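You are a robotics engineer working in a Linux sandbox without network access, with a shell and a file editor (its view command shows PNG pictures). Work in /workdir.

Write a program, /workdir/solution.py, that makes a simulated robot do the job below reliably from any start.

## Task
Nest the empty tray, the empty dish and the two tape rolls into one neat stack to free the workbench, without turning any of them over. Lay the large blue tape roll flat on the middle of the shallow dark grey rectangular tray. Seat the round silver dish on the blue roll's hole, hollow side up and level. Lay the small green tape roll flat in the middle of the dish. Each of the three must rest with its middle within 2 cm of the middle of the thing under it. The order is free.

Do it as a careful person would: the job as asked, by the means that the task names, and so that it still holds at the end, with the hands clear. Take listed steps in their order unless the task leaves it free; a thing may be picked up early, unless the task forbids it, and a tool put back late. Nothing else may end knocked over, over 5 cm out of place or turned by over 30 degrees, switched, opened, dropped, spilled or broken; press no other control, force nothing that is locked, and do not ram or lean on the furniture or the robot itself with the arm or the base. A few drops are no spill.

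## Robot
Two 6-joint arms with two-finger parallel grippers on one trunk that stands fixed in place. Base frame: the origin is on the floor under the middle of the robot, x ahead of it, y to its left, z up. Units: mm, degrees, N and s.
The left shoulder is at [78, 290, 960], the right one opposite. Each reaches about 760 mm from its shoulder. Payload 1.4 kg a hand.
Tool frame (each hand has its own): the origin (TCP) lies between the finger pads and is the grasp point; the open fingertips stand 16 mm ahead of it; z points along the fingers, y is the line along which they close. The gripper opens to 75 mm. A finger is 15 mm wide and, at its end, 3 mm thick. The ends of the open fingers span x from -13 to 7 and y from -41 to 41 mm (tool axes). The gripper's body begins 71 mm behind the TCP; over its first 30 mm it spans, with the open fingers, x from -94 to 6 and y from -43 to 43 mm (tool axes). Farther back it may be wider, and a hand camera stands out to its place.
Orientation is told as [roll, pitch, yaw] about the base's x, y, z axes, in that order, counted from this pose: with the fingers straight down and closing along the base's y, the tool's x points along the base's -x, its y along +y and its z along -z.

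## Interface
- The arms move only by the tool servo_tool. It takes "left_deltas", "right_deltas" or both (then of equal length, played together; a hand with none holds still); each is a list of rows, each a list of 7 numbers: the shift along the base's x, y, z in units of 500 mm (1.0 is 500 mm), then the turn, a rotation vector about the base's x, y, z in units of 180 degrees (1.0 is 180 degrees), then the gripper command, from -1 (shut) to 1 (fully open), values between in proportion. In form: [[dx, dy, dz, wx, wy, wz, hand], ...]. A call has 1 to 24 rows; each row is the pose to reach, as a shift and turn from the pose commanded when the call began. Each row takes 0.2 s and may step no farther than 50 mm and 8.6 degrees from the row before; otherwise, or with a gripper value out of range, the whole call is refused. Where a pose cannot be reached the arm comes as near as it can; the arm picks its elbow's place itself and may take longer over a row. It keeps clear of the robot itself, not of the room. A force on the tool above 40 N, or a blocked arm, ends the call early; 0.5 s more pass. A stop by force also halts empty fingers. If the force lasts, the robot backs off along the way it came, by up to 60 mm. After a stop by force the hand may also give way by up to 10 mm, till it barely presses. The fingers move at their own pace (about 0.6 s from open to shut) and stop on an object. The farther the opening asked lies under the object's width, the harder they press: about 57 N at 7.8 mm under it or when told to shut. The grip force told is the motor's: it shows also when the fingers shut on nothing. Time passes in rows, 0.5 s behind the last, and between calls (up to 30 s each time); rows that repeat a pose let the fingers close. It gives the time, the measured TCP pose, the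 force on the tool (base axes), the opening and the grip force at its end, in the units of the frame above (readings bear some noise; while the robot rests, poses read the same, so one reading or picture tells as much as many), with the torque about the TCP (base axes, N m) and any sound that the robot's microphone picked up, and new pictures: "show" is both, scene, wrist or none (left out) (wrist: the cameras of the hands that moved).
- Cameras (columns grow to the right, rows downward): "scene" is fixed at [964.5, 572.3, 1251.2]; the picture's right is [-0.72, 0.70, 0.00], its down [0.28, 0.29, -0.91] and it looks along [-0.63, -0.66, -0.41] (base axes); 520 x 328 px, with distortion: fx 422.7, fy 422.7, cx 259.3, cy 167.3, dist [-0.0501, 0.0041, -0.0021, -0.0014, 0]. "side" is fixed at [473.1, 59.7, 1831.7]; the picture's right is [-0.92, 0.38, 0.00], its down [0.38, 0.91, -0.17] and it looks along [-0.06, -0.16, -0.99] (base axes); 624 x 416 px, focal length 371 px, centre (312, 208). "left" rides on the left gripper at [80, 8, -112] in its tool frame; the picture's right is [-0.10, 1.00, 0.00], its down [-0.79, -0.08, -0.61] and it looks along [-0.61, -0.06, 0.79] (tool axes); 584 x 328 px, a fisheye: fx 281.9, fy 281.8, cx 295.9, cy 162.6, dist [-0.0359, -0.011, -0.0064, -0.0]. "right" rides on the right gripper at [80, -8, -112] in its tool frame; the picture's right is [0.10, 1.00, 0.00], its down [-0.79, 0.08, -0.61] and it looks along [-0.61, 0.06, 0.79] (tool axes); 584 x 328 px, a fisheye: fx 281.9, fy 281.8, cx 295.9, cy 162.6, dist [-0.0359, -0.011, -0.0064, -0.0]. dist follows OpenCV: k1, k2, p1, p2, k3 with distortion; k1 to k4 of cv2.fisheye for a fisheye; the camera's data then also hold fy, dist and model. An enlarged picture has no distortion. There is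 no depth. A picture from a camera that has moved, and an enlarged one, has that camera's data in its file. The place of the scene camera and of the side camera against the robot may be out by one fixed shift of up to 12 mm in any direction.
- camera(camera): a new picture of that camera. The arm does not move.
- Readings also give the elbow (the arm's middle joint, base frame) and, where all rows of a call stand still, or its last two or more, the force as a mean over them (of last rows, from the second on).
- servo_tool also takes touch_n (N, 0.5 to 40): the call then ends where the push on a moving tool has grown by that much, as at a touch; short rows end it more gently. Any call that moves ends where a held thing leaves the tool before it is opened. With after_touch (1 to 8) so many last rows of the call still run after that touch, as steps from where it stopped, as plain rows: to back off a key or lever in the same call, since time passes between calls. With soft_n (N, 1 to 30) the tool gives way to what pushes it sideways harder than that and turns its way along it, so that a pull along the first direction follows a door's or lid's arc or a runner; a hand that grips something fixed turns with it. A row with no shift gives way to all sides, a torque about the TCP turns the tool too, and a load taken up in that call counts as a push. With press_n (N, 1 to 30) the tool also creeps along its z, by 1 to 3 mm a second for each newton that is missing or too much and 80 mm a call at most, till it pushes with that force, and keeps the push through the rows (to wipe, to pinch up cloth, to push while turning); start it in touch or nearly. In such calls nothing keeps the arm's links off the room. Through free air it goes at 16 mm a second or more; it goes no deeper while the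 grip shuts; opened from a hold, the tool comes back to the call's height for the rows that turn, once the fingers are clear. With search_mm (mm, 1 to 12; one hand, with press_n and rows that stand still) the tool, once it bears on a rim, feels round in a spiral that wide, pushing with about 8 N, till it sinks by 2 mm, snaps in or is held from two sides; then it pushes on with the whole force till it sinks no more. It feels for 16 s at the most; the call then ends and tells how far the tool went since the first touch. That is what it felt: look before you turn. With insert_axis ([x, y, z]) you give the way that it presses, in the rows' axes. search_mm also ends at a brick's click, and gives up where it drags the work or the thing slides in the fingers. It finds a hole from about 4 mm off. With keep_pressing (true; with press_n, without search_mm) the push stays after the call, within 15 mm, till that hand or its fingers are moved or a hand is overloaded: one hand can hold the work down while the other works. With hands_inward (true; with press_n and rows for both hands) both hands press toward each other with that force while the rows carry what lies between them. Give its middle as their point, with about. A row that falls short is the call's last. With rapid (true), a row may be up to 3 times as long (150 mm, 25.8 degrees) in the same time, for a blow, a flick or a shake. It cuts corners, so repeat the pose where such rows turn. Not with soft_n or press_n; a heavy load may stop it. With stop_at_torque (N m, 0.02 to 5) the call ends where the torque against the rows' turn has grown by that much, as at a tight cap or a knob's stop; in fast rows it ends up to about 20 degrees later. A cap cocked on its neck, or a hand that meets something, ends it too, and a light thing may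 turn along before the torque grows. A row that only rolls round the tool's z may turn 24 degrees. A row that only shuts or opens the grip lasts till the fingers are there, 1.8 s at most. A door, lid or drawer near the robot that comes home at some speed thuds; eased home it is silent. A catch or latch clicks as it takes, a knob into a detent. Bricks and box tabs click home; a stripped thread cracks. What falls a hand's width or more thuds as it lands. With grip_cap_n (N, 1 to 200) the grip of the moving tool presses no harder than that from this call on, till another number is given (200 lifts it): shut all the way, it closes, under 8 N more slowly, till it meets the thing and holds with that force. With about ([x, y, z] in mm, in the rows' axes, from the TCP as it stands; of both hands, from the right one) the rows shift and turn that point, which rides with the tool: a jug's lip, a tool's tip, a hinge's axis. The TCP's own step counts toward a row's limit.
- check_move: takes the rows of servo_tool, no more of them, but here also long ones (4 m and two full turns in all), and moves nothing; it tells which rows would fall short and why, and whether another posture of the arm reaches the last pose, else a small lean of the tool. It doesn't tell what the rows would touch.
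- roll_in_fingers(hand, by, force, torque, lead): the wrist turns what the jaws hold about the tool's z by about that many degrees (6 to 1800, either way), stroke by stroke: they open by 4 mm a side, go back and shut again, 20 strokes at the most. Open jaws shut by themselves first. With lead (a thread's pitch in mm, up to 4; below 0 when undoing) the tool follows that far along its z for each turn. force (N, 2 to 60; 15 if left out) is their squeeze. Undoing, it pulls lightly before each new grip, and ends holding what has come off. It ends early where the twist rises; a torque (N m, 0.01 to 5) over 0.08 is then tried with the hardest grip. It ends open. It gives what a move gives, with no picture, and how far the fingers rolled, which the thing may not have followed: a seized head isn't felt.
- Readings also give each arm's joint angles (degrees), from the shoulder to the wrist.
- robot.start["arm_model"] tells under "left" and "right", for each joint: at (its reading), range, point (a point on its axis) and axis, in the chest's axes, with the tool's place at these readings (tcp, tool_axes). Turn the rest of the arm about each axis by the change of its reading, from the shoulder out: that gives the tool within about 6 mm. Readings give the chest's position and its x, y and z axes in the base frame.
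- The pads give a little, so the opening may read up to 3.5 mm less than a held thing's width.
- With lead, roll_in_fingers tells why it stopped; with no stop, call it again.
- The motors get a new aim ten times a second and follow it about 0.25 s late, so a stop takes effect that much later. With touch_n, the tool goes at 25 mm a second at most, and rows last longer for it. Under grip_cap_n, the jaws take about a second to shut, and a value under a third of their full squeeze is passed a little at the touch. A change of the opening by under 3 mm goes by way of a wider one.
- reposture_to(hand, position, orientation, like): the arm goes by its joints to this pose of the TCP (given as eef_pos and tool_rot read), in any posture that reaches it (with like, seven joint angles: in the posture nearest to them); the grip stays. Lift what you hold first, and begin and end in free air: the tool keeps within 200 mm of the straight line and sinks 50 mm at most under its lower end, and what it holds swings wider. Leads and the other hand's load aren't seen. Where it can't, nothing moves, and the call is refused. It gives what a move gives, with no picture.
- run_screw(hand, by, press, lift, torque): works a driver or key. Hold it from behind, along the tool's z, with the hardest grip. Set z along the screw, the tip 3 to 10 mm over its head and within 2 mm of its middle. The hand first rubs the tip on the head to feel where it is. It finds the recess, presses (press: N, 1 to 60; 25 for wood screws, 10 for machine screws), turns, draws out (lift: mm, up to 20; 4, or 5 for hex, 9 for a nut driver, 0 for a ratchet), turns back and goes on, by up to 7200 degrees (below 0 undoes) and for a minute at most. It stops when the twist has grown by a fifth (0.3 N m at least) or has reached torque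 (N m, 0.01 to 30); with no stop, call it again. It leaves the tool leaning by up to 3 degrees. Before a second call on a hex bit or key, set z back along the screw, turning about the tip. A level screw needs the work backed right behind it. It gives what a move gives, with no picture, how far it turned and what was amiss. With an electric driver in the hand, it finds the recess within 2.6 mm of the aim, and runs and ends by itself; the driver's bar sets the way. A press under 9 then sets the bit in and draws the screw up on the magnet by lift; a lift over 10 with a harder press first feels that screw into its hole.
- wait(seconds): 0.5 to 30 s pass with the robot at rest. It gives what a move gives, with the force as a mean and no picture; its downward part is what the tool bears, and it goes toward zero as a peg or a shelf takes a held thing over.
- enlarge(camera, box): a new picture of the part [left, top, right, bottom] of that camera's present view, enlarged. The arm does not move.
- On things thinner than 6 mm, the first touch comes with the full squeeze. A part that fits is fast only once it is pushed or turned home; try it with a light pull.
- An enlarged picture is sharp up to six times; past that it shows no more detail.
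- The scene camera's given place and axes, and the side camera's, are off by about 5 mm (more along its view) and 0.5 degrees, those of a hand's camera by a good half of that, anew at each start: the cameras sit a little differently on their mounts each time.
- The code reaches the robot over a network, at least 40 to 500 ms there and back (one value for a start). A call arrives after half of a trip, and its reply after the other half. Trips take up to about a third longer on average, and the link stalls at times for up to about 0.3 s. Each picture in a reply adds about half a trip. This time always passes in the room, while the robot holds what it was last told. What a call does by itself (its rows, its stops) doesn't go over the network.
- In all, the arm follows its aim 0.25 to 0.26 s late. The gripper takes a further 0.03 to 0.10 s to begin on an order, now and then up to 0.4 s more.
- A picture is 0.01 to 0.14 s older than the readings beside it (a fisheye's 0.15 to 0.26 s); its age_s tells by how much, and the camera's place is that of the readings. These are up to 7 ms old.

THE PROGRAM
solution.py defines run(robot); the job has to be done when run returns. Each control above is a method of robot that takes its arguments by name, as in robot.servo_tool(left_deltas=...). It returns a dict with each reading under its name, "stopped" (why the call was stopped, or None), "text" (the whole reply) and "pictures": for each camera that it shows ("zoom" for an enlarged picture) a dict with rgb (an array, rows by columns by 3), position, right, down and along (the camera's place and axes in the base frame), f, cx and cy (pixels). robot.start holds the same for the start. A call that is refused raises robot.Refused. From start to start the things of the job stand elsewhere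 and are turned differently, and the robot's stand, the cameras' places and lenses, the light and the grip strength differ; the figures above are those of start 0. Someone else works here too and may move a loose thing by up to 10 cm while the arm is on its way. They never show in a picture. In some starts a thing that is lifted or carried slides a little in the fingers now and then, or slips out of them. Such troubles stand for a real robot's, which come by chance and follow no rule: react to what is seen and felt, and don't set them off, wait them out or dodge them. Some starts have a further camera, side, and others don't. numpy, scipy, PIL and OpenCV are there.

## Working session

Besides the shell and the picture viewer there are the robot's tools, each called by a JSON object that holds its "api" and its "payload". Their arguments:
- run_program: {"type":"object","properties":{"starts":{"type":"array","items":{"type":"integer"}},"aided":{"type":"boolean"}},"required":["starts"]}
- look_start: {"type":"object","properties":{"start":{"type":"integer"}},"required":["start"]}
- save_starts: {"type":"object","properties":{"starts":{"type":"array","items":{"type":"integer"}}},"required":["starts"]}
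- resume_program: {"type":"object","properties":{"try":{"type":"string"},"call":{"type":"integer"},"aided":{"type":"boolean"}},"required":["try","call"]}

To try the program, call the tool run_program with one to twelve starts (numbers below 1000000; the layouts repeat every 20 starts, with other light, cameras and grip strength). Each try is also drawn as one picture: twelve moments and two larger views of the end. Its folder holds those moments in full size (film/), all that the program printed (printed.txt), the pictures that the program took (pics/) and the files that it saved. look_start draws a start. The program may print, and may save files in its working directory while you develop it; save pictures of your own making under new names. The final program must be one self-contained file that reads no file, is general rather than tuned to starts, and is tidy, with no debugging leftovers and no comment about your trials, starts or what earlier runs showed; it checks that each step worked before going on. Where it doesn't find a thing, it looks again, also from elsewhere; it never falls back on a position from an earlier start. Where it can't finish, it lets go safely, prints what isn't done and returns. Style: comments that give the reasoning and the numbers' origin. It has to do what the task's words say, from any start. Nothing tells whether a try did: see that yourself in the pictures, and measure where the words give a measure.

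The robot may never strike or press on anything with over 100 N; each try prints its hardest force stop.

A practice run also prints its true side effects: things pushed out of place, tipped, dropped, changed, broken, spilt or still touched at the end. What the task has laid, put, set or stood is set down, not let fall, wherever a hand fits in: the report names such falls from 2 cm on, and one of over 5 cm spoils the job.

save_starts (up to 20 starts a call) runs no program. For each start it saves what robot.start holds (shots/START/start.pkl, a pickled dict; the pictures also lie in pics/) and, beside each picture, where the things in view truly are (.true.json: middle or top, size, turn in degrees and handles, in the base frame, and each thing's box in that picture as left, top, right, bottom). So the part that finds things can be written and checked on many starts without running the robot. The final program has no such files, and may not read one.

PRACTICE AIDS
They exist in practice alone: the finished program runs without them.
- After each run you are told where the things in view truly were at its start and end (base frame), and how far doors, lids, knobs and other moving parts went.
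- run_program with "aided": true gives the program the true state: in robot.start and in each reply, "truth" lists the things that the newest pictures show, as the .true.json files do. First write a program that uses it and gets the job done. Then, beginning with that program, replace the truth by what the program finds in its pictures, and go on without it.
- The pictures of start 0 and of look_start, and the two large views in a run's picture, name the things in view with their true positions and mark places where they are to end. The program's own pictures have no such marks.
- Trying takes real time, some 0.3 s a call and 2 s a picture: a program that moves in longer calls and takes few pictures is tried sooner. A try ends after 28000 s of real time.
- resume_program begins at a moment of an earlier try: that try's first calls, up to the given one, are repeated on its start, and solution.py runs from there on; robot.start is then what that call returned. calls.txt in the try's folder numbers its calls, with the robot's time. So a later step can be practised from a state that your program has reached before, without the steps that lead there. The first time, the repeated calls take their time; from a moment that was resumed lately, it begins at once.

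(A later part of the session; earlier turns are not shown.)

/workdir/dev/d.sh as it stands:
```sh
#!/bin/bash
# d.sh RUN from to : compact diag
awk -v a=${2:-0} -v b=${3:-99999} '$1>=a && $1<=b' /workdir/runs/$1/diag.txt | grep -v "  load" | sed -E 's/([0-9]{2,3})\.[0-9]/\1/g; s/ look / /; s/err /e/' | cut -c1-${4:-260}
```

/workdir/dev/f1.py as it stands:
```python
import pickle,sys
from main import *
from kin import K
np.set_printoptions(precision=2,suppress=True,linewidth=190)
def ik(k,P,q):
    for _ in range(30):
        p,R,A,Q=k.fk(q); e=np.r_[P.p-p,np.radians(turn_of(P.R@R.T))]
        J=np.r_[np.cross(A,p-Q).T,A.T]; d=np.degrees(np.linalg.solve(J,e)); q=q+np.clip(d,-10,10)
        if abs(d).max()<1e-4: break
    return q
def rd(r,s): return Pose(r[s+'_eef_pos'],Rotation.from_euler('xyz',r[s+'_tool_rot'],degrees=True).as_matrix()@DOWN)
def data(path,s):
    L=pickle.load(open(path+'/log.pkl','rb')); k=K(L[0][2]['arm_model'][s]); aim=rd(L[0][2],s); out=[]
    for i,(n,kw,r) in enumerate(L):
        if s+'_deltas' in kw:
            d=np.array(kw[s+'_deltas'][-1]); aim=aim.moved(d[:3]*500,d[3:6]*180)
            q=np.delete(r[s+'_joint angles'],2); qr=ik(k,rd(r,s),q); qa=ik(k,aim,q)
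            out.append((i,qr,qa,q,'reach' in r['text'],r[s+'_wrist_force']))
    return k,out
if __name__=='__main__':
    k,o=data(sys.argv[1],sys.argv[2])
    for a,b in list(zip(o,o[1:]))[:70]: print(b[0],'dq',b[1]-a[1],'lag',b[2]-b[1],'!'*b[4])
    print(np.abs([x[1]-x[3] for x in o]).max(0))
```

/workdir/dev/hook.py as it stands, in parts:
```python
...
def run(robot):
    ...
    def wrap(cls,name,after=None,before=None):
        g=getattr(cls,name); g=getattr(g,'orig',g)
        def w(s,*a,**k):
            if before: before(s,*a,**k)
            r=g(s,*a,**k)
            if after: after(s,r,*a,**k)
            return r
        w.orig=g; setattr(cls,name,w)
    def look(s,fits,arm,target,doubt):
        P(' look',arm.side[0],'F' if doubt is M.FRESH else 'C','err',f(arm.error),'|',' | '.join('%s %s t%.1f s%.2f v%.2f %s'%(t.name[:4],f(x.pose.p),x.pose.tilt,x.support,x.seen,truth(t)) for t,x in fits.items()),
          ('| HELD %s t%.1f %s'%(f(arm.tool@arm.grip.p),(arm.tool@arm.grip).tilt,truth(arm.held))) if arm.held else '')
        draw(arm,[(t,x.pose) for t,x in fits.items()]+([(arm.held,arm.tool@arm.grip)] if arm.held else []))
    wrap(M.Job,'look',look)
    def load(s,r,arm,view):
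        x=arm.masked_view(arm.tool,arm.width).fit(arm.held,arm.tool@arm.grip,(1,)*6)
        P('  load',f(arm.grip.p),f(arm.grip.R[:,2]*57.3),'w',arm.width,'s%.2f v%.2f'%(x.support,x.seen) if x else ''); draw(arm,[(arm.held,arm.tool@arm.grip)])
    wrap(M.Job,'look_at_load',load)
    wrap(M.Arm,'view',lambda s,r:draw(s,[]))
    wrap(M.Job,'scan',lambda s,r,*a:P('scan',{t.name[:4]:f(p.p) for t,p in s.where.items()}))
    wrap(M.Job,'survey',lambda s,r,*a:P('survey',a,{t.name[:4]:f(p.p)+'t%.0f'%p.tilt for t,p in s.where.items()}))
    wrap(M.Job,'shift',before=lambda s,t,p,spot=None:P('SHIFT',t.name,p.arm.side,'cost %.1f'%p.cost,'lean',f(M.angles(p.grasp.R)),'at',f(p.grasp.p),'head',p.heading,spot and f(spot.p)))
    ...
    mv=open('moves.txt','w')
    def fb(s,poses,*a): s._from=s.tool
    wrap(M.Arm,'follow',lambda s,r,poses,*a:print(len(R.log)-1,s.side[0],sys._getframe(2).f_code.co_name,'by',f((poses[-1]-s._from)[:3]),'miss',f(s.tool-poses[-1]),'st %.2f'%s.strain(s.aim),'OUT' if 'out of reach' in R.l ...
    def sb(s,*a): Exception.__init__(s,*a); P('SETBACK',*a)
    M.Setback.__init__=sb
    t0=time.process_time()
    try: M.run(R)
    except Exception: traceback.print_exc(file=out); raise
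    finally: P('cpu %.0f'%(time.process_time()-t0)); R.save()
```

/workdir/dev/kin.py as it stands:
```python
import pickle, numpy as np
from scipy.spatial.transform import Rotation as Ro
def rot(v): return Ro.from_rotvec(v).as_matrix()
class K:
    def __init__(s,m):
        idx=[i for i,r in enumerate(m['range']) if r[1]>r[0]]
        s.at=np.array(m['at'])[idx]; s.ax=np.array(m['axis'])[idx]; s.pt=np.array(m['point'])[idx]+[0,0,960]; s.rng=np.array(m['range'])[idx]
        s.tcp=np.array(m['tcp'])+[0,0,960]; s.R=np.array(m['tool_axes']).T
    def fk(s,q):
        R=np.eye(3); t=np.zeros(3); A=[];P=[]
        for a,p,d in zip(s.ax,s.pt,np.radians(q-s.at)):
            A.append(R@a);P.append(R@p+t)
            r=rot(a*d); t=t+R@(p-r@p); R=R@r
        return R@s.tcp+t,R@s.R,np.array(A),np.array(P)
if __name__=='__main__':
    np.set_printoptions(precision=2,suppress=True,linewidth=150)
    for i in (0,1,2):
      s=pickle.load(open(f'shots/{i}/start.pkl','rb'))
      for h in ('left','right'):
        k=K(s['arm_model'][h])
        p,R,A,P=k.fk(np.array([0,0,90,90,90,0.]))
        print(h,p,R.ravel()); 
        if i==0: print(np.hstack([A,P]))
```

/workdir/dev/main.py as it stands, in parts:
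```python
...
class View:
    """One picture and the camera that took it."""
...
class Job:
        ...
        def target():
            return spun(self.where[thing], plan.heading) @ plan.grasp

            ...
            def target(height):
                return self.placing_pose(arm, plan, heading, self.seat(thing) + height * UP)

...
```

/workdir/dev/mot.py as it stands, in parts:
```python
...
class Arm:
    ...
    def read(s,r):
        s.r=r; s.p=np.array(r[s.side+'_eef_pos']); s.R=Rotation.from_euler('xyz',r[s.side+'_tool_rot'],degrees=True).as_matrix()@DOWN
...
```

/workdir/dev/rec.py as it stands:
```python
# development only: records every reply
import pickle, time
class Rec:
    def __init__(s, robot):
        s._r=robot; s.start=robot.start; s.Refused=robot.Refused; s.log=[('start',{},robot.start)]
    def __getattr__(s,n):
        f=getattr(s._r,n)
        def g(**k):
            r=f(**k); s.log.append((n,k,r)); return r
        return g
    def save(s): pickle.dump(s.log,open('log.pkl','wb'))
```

View /workdir/runs/008_start3/film.png

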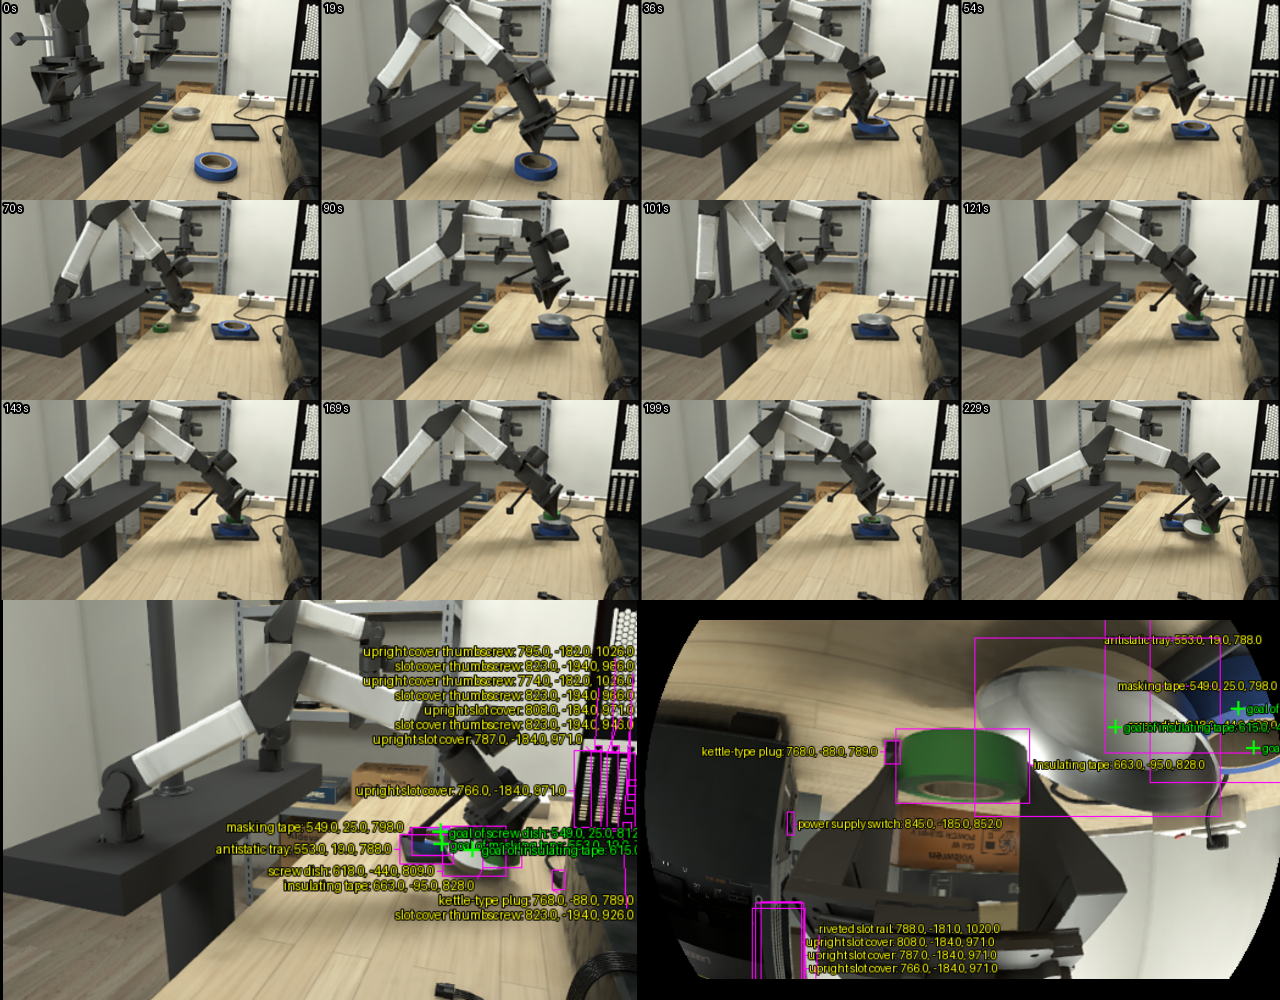

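```bash
cd /workdir/dev && grep -E "^5[0-5] |^(8[6-9]|9[0-6]) " ../runs/008_start4/moves.txt; python3 - <<'E'
h=open('hook.py').read()
h=h.replace("    wrap(M.Job,'look',look)","""    snaps=[]
    def snap(s,arm,target,doubt,*a):
        pp=lambda p:p and (p.p.copy(),p.R.copy())
        snaps.append(dict(call=len(R.log),side=arm.side,target=target.name,fresh=doubt is M.FRESH,where={t.name:pp(p) for t,p in s.where.items()},flat=[t.name for t in s.flat],error=arm.error.copy(),mount=pp(arm.mount),held=arm.held and arm.held.name,grip=pp(arm.grip)))
    wrap(M.Job,'look',look,snap)""")
h=h.replace("R.save()","R.save(); import pickle; pickle.dump(snaps,open('snaps.pkl','wb'))")
open('hook.py','w').write(h)
E
cat > replay.py <<'E'
import sys,pickle,os,hook
class Rb:
    class Refused(Exception): pass
    def __init__(s,L): s.start=L[0][2]; s.L=iter(L[1:])
    def __getattr__(s,n): return lambda **k: next(s.L)[2]
os.chdir(sys.argv[1]); L=pickle.load(open('log.pkl','rb')); hook.Rec.save=lambda s:None
try: hook.run(Rb(L))
except Exception as e: print(repr(e))
E
ls -d ../runs/00[78]* | xargs -P2 -n1 python3 replay.py | tail -3; ./d.sh 008_start0 0 999 200 | grep -v "r C e.*blue \[61[0-9] -2" | head -50
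```

```text
52 l pick by [0.0 0.0 24.0] miss [-2.0 0.4 -7.1 0.2 1.2 0.3] st 0.00 
54 l fly by [64.9 -469.6 30.5] miss [-1.5 3.8 -4.4 0.9 0.8 -0.2] st 0.83 
86 r fly by [81.4 -154.6 37.3] miss [-5.5 -0.7 -6.7 -0.5 1.4 0.5] st 0.82 
87 r settle by [5.5 0.7 6.7] miss [-1.1 -0.8 -1.2 -0.1 0.6 -0.0] st 0.83 
89 r place by [-30.8 4.5 3.7] miss [-4.1 -1.7 -8.0 -0.4 0.7 -0.0] st 0.45 
91 r fly by [30.8 11.4 10.9] miss [-17.6 -3.1 -25.8 -0.9 4.1 -0.2] st 1.00 
92 r settle by [17.6 3.1 25.8] miss [0.6 -0.5 11.9 0.1 -1.9 -0.0] st 1.02 
93 r settle by [-0.6 0.5 -11.9] miss [-3.8 -1.0 5.2 0.1 -1.0 0.0] st 0.99 
94 r settle by [3.8 1.0 -5.2] miss [-13.4 -1.9 -12.0 -0.1 2.9 0.0] st 1.01 
95 r settle by [13.4 1.9 12.0] miss [-4.0 -0.7 -6.9 -0.0 0.2 -0.1] st 1.01 
Not done: the green roll is not seated on the dish.
The stack is complete.
The stack is complete.
0 scan {'tray': '[614 31 780]', 'blue': '[614 -200 780]', 'dish': '[485 276 780]', 'gree': '[400 -46 780]'}
0 SHIFT blue roll right cost 2.2 lean [0.0 -46 0.0] at [-5.7 47 19] head 0 None
3  r F e[1.5 -0.3 -3.5 0.3 1.9 0.0] | blue [618 -211 780] t0.0 s0.96 v1.00 T[616 -214] z780 t0 
19  r F e[0.8 0.5 -2.0 -0.6 1.2 -0.4] | tray [617 28 780] t0.0 s0.95 v0.56 T[615 18] z780 t0 | HELD [658 -38 810] t1.7 T[656 -45] z805 t1
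21  r C e[-0.8 0.9 -5.2 -0.8 -1.2 -0.7] | tray [618 25 780] t0.0 s1.00 v0.42 T[615 18] z780 t0 | HELD [612 25 802] t1.1 T[611 19] z796 t2
26  r C e[-1.0 0.9 -4.8 -0.8 -1.4 -0.7] | tray [618 25 780] t0.0 s0.96 v0.42 T[615 18] z780 t0 | HELD [618 26 801] t0.2 T[617 21] z794 t3
34  r C e[-0.4 1.5 -3.4 -1.4 -0.5 -1.0] | tray [618 25 780] t0.0 s0.90 v0.46 T[615 18] z780 t0 | HELD [622 27 791] t0.4 T[621 22] z786 t2
37  r F e[1.7 1.0 -0.5 -0.9 1.1 -0.4] | tray [619 27 780] t0.0 s0.98 v0.59 T[615 18] z780 t0 | HELD [663 -42 811] t1.9 T[660 -47] z804 t3
40  r C e[0.4 1.4 -4.7 -0.8 -1.1 -0.9] | tray [619 27 780] t0.0 s1.00 v0.46 T[615 18] z780 t0 | HELD [615 25 797] t1.9 T[614 18] z793 t1
43  r C e[0.2 0.6 -2.2 -0.4 -1.2 -0.3] | tray [619 28 780] t0.0 s0.98 v0.40 T[615 18] z780 t0 | HELD [618 27 806] t0.5 T[616 23] z798 t3
50  r C e[0.3 1.1 -4.4 -0.7 -1.5 -0.9] | tray [618 25 780] t0.0 s0.98 v0.46 T[615 18] z780 t0 | HELD [626 31 791] t2.2 T[624 25] z786 t1
53  r F e[3.0 1.4 0.0 -1.0 0.9 -0.4] | tray [620 28 780] t0.0 s0.97 v0.59 T[615 18] z780 t0 | HELD [664 -41 813] t2.4 T[659 -46] z804 t3
56  r C e[1.8 2.3 -4.1 -1.5 -1.1 -1.1] | tray [621 27 780] t0.0 s1.00 v0.43 T[615 18] z780 t0 | HELD [619 26 801] t2.0 T[615 19] z796 t1
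64  r C e[2.8 0.6 -0.8 1.3 0.8 -1.1] | tray [607 33 780] t0.0 s0.88 v0.51 T[615 18] z780 t0 | HELD [624 28 792] t3.5 T[621 23] z785 t2
67  r F e[3.5 1.7 -0.9 0.2 1.5 -1.1] | tray [621 38 780] t0.0 s0.94 v0.58 T[615 18] z780 t0 | HELD [654 -30 814] t0.9 T[648 -34] z807 t1
71  r C e[3.5 2.2 -3.7 -0.2 1.2 -1.5] | tray [619 33 780] t0.0 s0.98 v0.42 T[615 18] z780 t0 | HELD [619 38 800] t0.8 T[616 31] z796 t1
76  r C e[3.4 1.5 -4.1 -0.0 1.7 -0.7] | tray [621 31 780] t0.0 s0.91 v0.42 T[615 18] z780 t0 | HELD [617 32 799] t0.9 T[613 26] z796 t1
78  r C e[3.4 1.8 -4.7 -0.3 1.5 -0.8] | tray [621 31 780] t0.0 s0.88 v0.38 T[615 18] z780 t0 | HELD [621 32 802] t0.2 T[616 26] z799 t0
83  r C e[3.4 2.1 -3.9 -0.4 1.3 -1.1] | tray [620 31 780] t0.0 s0.96 v0.40 T[615 18] z780 t0 | HELD [624 34 798] t1.3 T[620 28] z794 t1
84 SETBACK the blue roll would not go down on the tray
95  let go [0.2 -47 16] strain 0.00 trim [-2.0 -1.1 -3.8] F [2.0, 1.4, -0.8]
97 SHIFT blue roll right cost 2.2 lean [0.0 -50 0.0] at [-6.0 47 19] head 40 None
100  r F e[3.8 1.9 -3.8 -0.3 1.6 -1.1] | blue [620 -122 780] t0.0 s0.96 v1.00 T[615 -125] z780 t0 
105  r C e[3.8 1.7 -4.2 -0.0 1.6 -1.1] | blue [620 -121 780] t0.0 s0.95 v0.97 T[615 -125] z780 t0 
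110  r C e[3.7 1.7 -3.9 0.2 1.4 -1.1] | blue [620 -120 780] t0.0 s0.97 v0.96 T[615 -125] z780 t0 
115  r F e[3.5 1.9 -3.5 -0.4 1.6 -1.7] | tray [619 28 780] t0.0 s1.00 v0.69 T[615 18] z780 t0 | HELD [679 -27 810] t1.2 T[676 -34] z807 t1
117  r C e[4.0 2.4 -6.6 -0.8 2.2 -1.8] | tray [620 26 780] t0.0 s0.90 v0.46 T[615 18] z780 t0 | HELD [617 26 799] t2.0 T[613 19] z797 t1
123  r C e[3.5 1.7 -5.5 -0.4 1.6 -1.2] | tray [621 23 780] t0.0 s0.84 v0.54 T[615 18] z780 t0 | HELD [620 26 786] t0.6 T[614 21] z786 t1
123  let go [-0.4 -50 64] strain 0.15 trim [3.8 0.7 -1.5] F [-3.4, -2.2, 1.8]
128  r F e[2.3 2.6 -2.8 -0.5 1.1 -1.7] | blue [618 24 788] t0.6 s0.93 v1.00 T[614 21] z786 t0 | tray [622 22 780] t0.0 s1.00 v0.54 T[615 18] z780 t0 
128 SHIFT dish left cost 0.7 lean [-31 -9.0 2.8] at [-3.6 60 25] head 16 None
131  l F e[2.6 1.0 3.7 -0.9 2.4 0.0] | dish [480 259 780] t0.0 s0.78 v1.00 T[487 263] z780 t0 
135  l C e[2.4 1.0 3.6 -1.0 2.1 -0.0] | dish [485 259 780] t0.0 s0.72 v0.83 T[487 263] z780 t0 
137  l C e[2.4 1.1 2.5 -1.0 2.1 -0.0] | dish [484 260 780] t0.0 s0.76 v0.86 T[487 263] z780 t0 
141  l C e[2.6 1.1 3.8 -1.0 2.5 -0.0] | dish [486 259 780] t0.0 s0.76 v0.78 T[487 263] z780 t0 
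147  l F e[0.7 1.0 -1.1 -1.0 0.7 -0.0] | blue [611 17 786] t0.0 s0.96 v0.44 T[614 21] z786 t0 | HELD [624 0.2 821] t1.1 T[628 5.0] z820 t1
150  l C e[0.7 0.9 -1.2 -0.9 0.7 -0.0] | blue [611 18 786] t0.0 s0.87 v0.24 T[614 21] z786 t0 | tray [614 14 777] t1.0 s1.00 v0.22 T[615 18] z780 t0 | HELD [610 18 819] t0.3 T[613 21] z819 t1
154  l C e[0.9 1.0 -1.0 -1.0 0.9 -0.0] | blue [611 18 786] t0.0 s0.94 v0.20 T[614 21] z786 t0 | tray [614 13 777] t0.8 s1.00 v0.23 T[615 18] z780 t0 | HELD [611 18 810] t0.4 T[614 22] z810 t1
154  let go [-27 -8.4 42] strain 0.09 trim [4.8 -2.6 0.2] F [-3.4, 0.9, 0.6]
158  l F e[0.3 0.7 1.3 -1.3 0.9 0.8] | dish [613 15 813] t0.6 s0.82 v1.00 T[614 21] z811 t0 | tray [616 10 780] t0.0 s1.00 v0.48 T[615 18] z780 t0 
158 SHIFT green roll left cost 1.8 lean [0.0 -46 0.0] at [-6.4 0.0 18] head 0 None
160  l F e[-0.6 1.8 -1.6 -2.3 0.1 0.8] | gree [400 -62 780] t0.0 s0.97 v1.00 T[401 -61] z780 t0 
164  l C e[-0.8 1.8 -1.7 -2.3 -0.1 0.8] | gree [401 -60 780] t0.0 s0.96 v1.00 T[401 -61] z780 t0 
169  l C e[-0.8 1.8 -1.9 -2.4 -0.2 0.8] | gree [402 -60 780] t0.0 s0.82 v0.96 T[401 -61] z780 t0 
174  l F e[1.1 1.1 -1.2 -1.7 1.5 0.8] | dish [616 23 811] t0.0 s0.89 v0.95 T[614 21] z811 t0 | HELD [668 74 854] t2.2 T[664 74] z852 t2
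177  l C e[1.1 1.4 -2.3 -2.1 1.6 0.8] | dish [617 19 811] t0.0 s0.87 v0.75 T[614 21] z811 t0 | blue [613 20 788] t0.8 s0.85 v0.30 T[614 21] z786 t0 | tray [618 16 779] t0.2 s1.00 v0.28 T[615 18] z780 
179  l C e[1.1 1.6 -1.8 -2.3 1.5 0.8] | dish [617 20 811] t0.0 s0.90 v0.78 T[614 21] z811 t0 | blue [614 20 788] t0.7 s0.83 v0.30 T[614 21] z786 t0 | tray [618 16 779] t0.2 s1.00 v0.26 T[615 18] z780 
190 SETBACK the green roll is not seen in the fingers
191 SETBACK the green roll is not seen in the fingers
191  let go [-0.4 -47 -23] strain 0.12 trim [-4.3 1.8 -8.7] F [-0.6, 0.8, 0.9]
```

```bash
cd /workdir && python3 - <<'E'
import cv2,numpy as np
items=[('008_start0',19),('008_start0',26),('008_start0',34),('008_start0',64),('008_start0',190),('008_start3',97),('008_start3',133),('008_start3',161),('008_start4',120)]
ims=[]
for r,i in items:
    o=cv2.imread(f'runs/{r}/o{i:03d}.png'); cv2.putText(o,f'{r} {i}',(2,14),0,0.5,(0,255,255),1); ims.append(o)
cv2.imwrite('dev/a.png',np.vstack([np.hstack(ims[r:r+3]) for r in range(0,9,3)]))
E
```

```text
(no output)
```

View /workdir/dev/a.png

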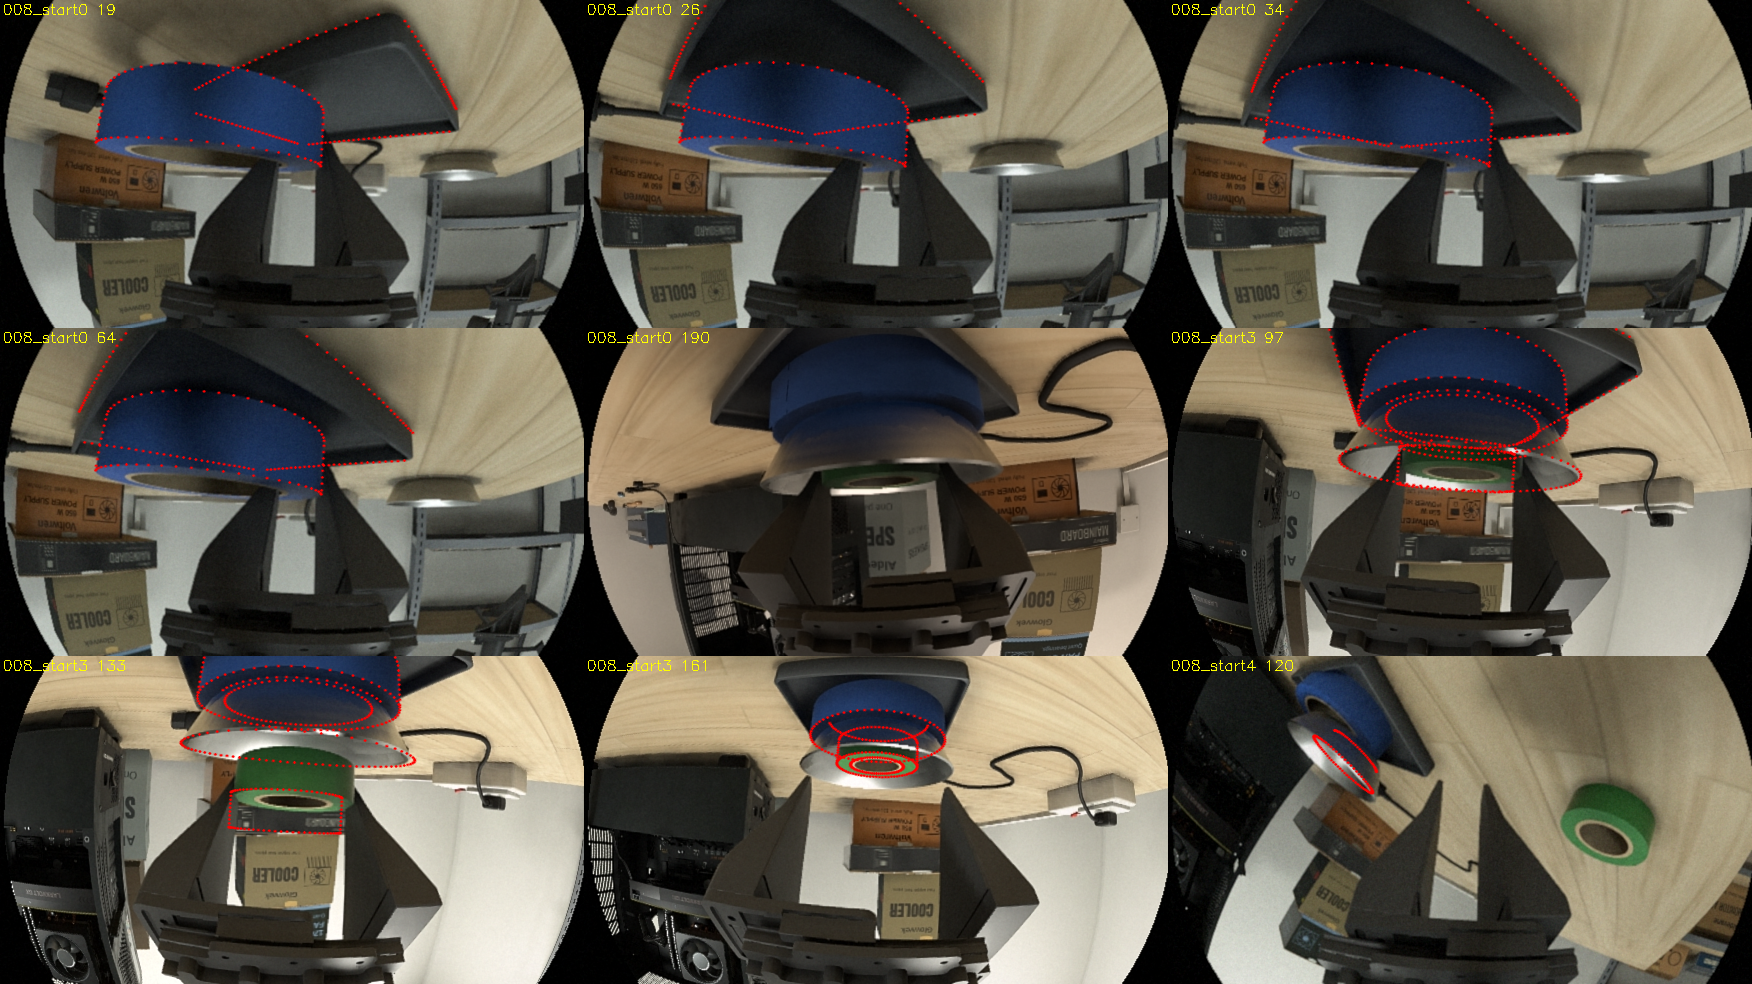

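```bash
cd /workdir/dev && python3 - <<'E'
import cv2,numpy as np,pickle
from main import *
ims=[]
for r,i,s in [('008_start0',19,'right'),('008_start0',26,'right'),('008_start3',133,'right'),('007_start1',46,'left')]:
    L=pickle.load(open(f'../runs/{r}/log.pkl','rb')); pic=L[i][2]['pictures'][s]
    v=View(pic); a=((pic['rgb'][:,:,::-1]/255.)**0.6*255).astype(np.uint8)
    c=(np.dstack([v.colours['dark' if 'start0' in r else 'silver'],v.colours['green'],v.colours['blue']])*255).astype(np.uint8)
    ims.append(cv2.resize(np.hstack([a[:190,60:500],c[:190,60:500]]),None,fx=1.7,fy=1.7,interpolation=cv2.INTER_CUBIC))
cv2.imwrite('a.png',np.vstack(ims))
E
```

```text
(no output)
```

View /workdir/dev/a.png

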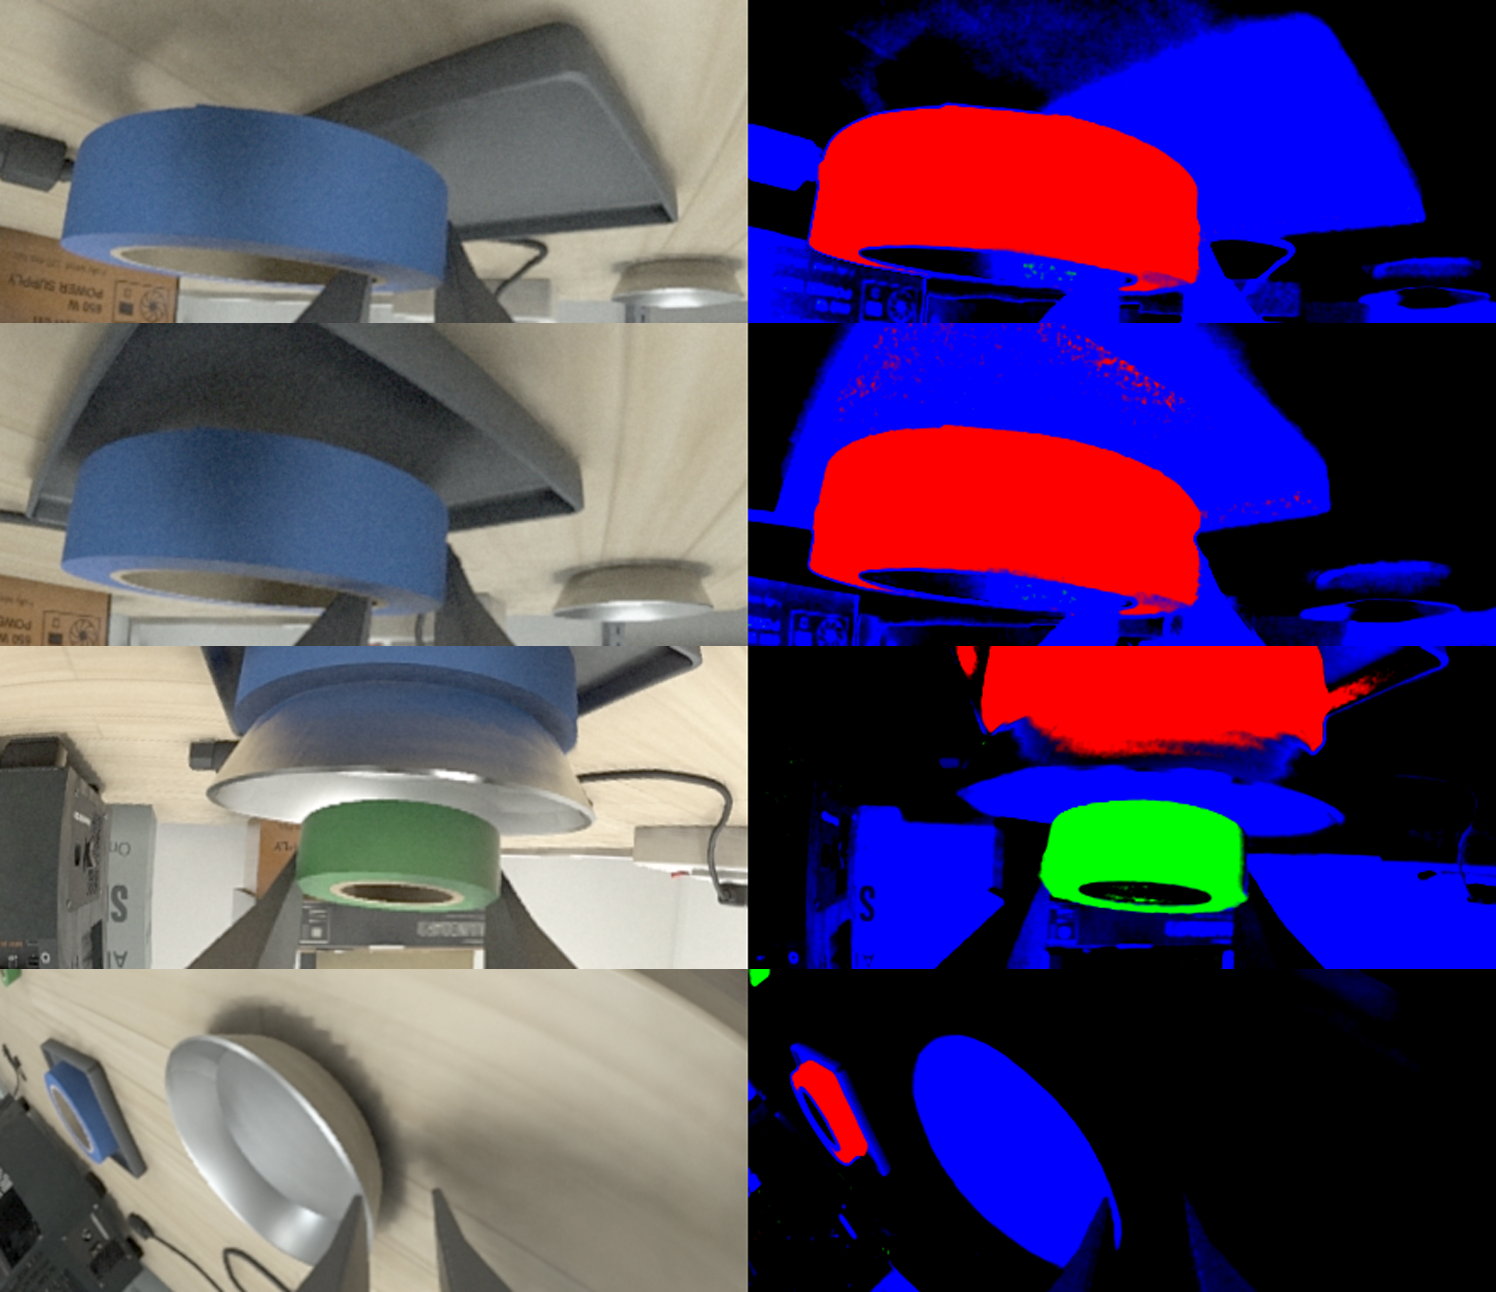

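```bash
cd /workdir/dev && cat > f4.py <<'E'
from f1 import *
import glob
from scipy.optimize import least_squares
S=[[] for _ in range(6)]; names=[]
for path in sorted(sum((glob.glob('../runs/'+p) for p in sys.argv[1:]),[])):
    L=pickle.load(open(path+'/log.pkl','rb'))
    for s in ('left','right'):
        k,o=data(path,s); names.append(path[8:]+s[0])
        for a,b in zip(o,o[1:]):
            r=L[b[0]][2]; n=len(L[b[0]][1][s+'_deltas']); w=r[s+'_width']; g=r[s+'_grip_force']>10
            if n>6 or b[4] or b[1][2]<35: continue
            p,R,A,Q=k.fk(b[1]); lev=np.cross(A,p-Q)[:,2]/1000; levw=np.cross(A,np.where(np.arange(6)[:,None]<3,Q[4],p)-Q)[:,2]/1000
            dq=b[1]-a[1]; lag=b[2]-b[1]
            for j in range(6):
                if abs(dq[j])>0.4: S[j].append((len(names)-1,lag[j],np.sign(dq[j]),np.sign(dq[j])*abs(levw[j]),levw[j],*(lev[j]*g*np.array([10<w<30,w<10,w>50]))))
for j in range(6):
    D=np.array(S[j]); X=np.c_[D[:,2:],np.eye(len(names))[D[:,0].astype(int)]]
    r=least_squares(lambda x:np.r_[X@x-D[:,1],x*0.1],np.zeros(X.shape[1]),loss='soft_l1',f_scale=0.15)
    res=D[:,1]-X@r.x
    print(j,len(D),'f0,f1,lever,blue,dish,green',r.x[:6],'res',np.percentile(abs(res),[50,90]))
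    if j in(1,2): print('  per run f',np.array([np.mean((res*D[:,2])[D[:,0]==i]) for i in range(len(names)) if (D[:,0]==i).sum()>8]),'off',r.x[6:])
E
python3 f4.py '00[78]*'
```

```text
0 113 f0,f1,lever,blue,dish,green [ 0.19  0.   -0.    0.   -0.    0.  ] res [0.07 0.15]
1 331 f0,f1,lever,blue,dish,green [0.09 1.5  0.75 0.65 0.99 0.14] res [0.12 0.37]
  per run f [ 0.03  0.02 -0.04 -0.01 -0.01  0.01 -0.04  0.03 -0.05 -0.02 -0.04 -0.01 -0.04] off [0.13 0.26 0.19 0.24 0.27 0.26 0.   0.24 0.34 0.25 0.15 0.22 0.24 0.18]
2 366 f0,f1,lever,blue,dish,green [0.25 0.36 0.51 0.71 0.64 0.52] res [0.21 0.64]
  per run f [-0.05 -0.07  0.01 -0.06 -0.01 -0.14  0.09 -0.1  -0.19  0.03 -0.04 -0.05 -0.03] off [ 0.3   0.13  0.03  0.06  0.04  0.11 -0.    0.14 -0.06 -0.    0.03 -0.02  0.13  0.22]
3 456 f0,f1,lever,blue,dish,green [ 0.25  0.87 -0.02  5.41  9.11  1.01] res [0.23 0.77]
4 133 f0,f1,lever,blue,dish,green [0.26 1.55 0.93 0.64 9.73 0.53] res [0.11 0.36]
5 144 f0,f1,lever,blue,dish,green [ 0.23  0.59  0.89 -0.07  7.69 -0.09] res [0.11 0.26]
```

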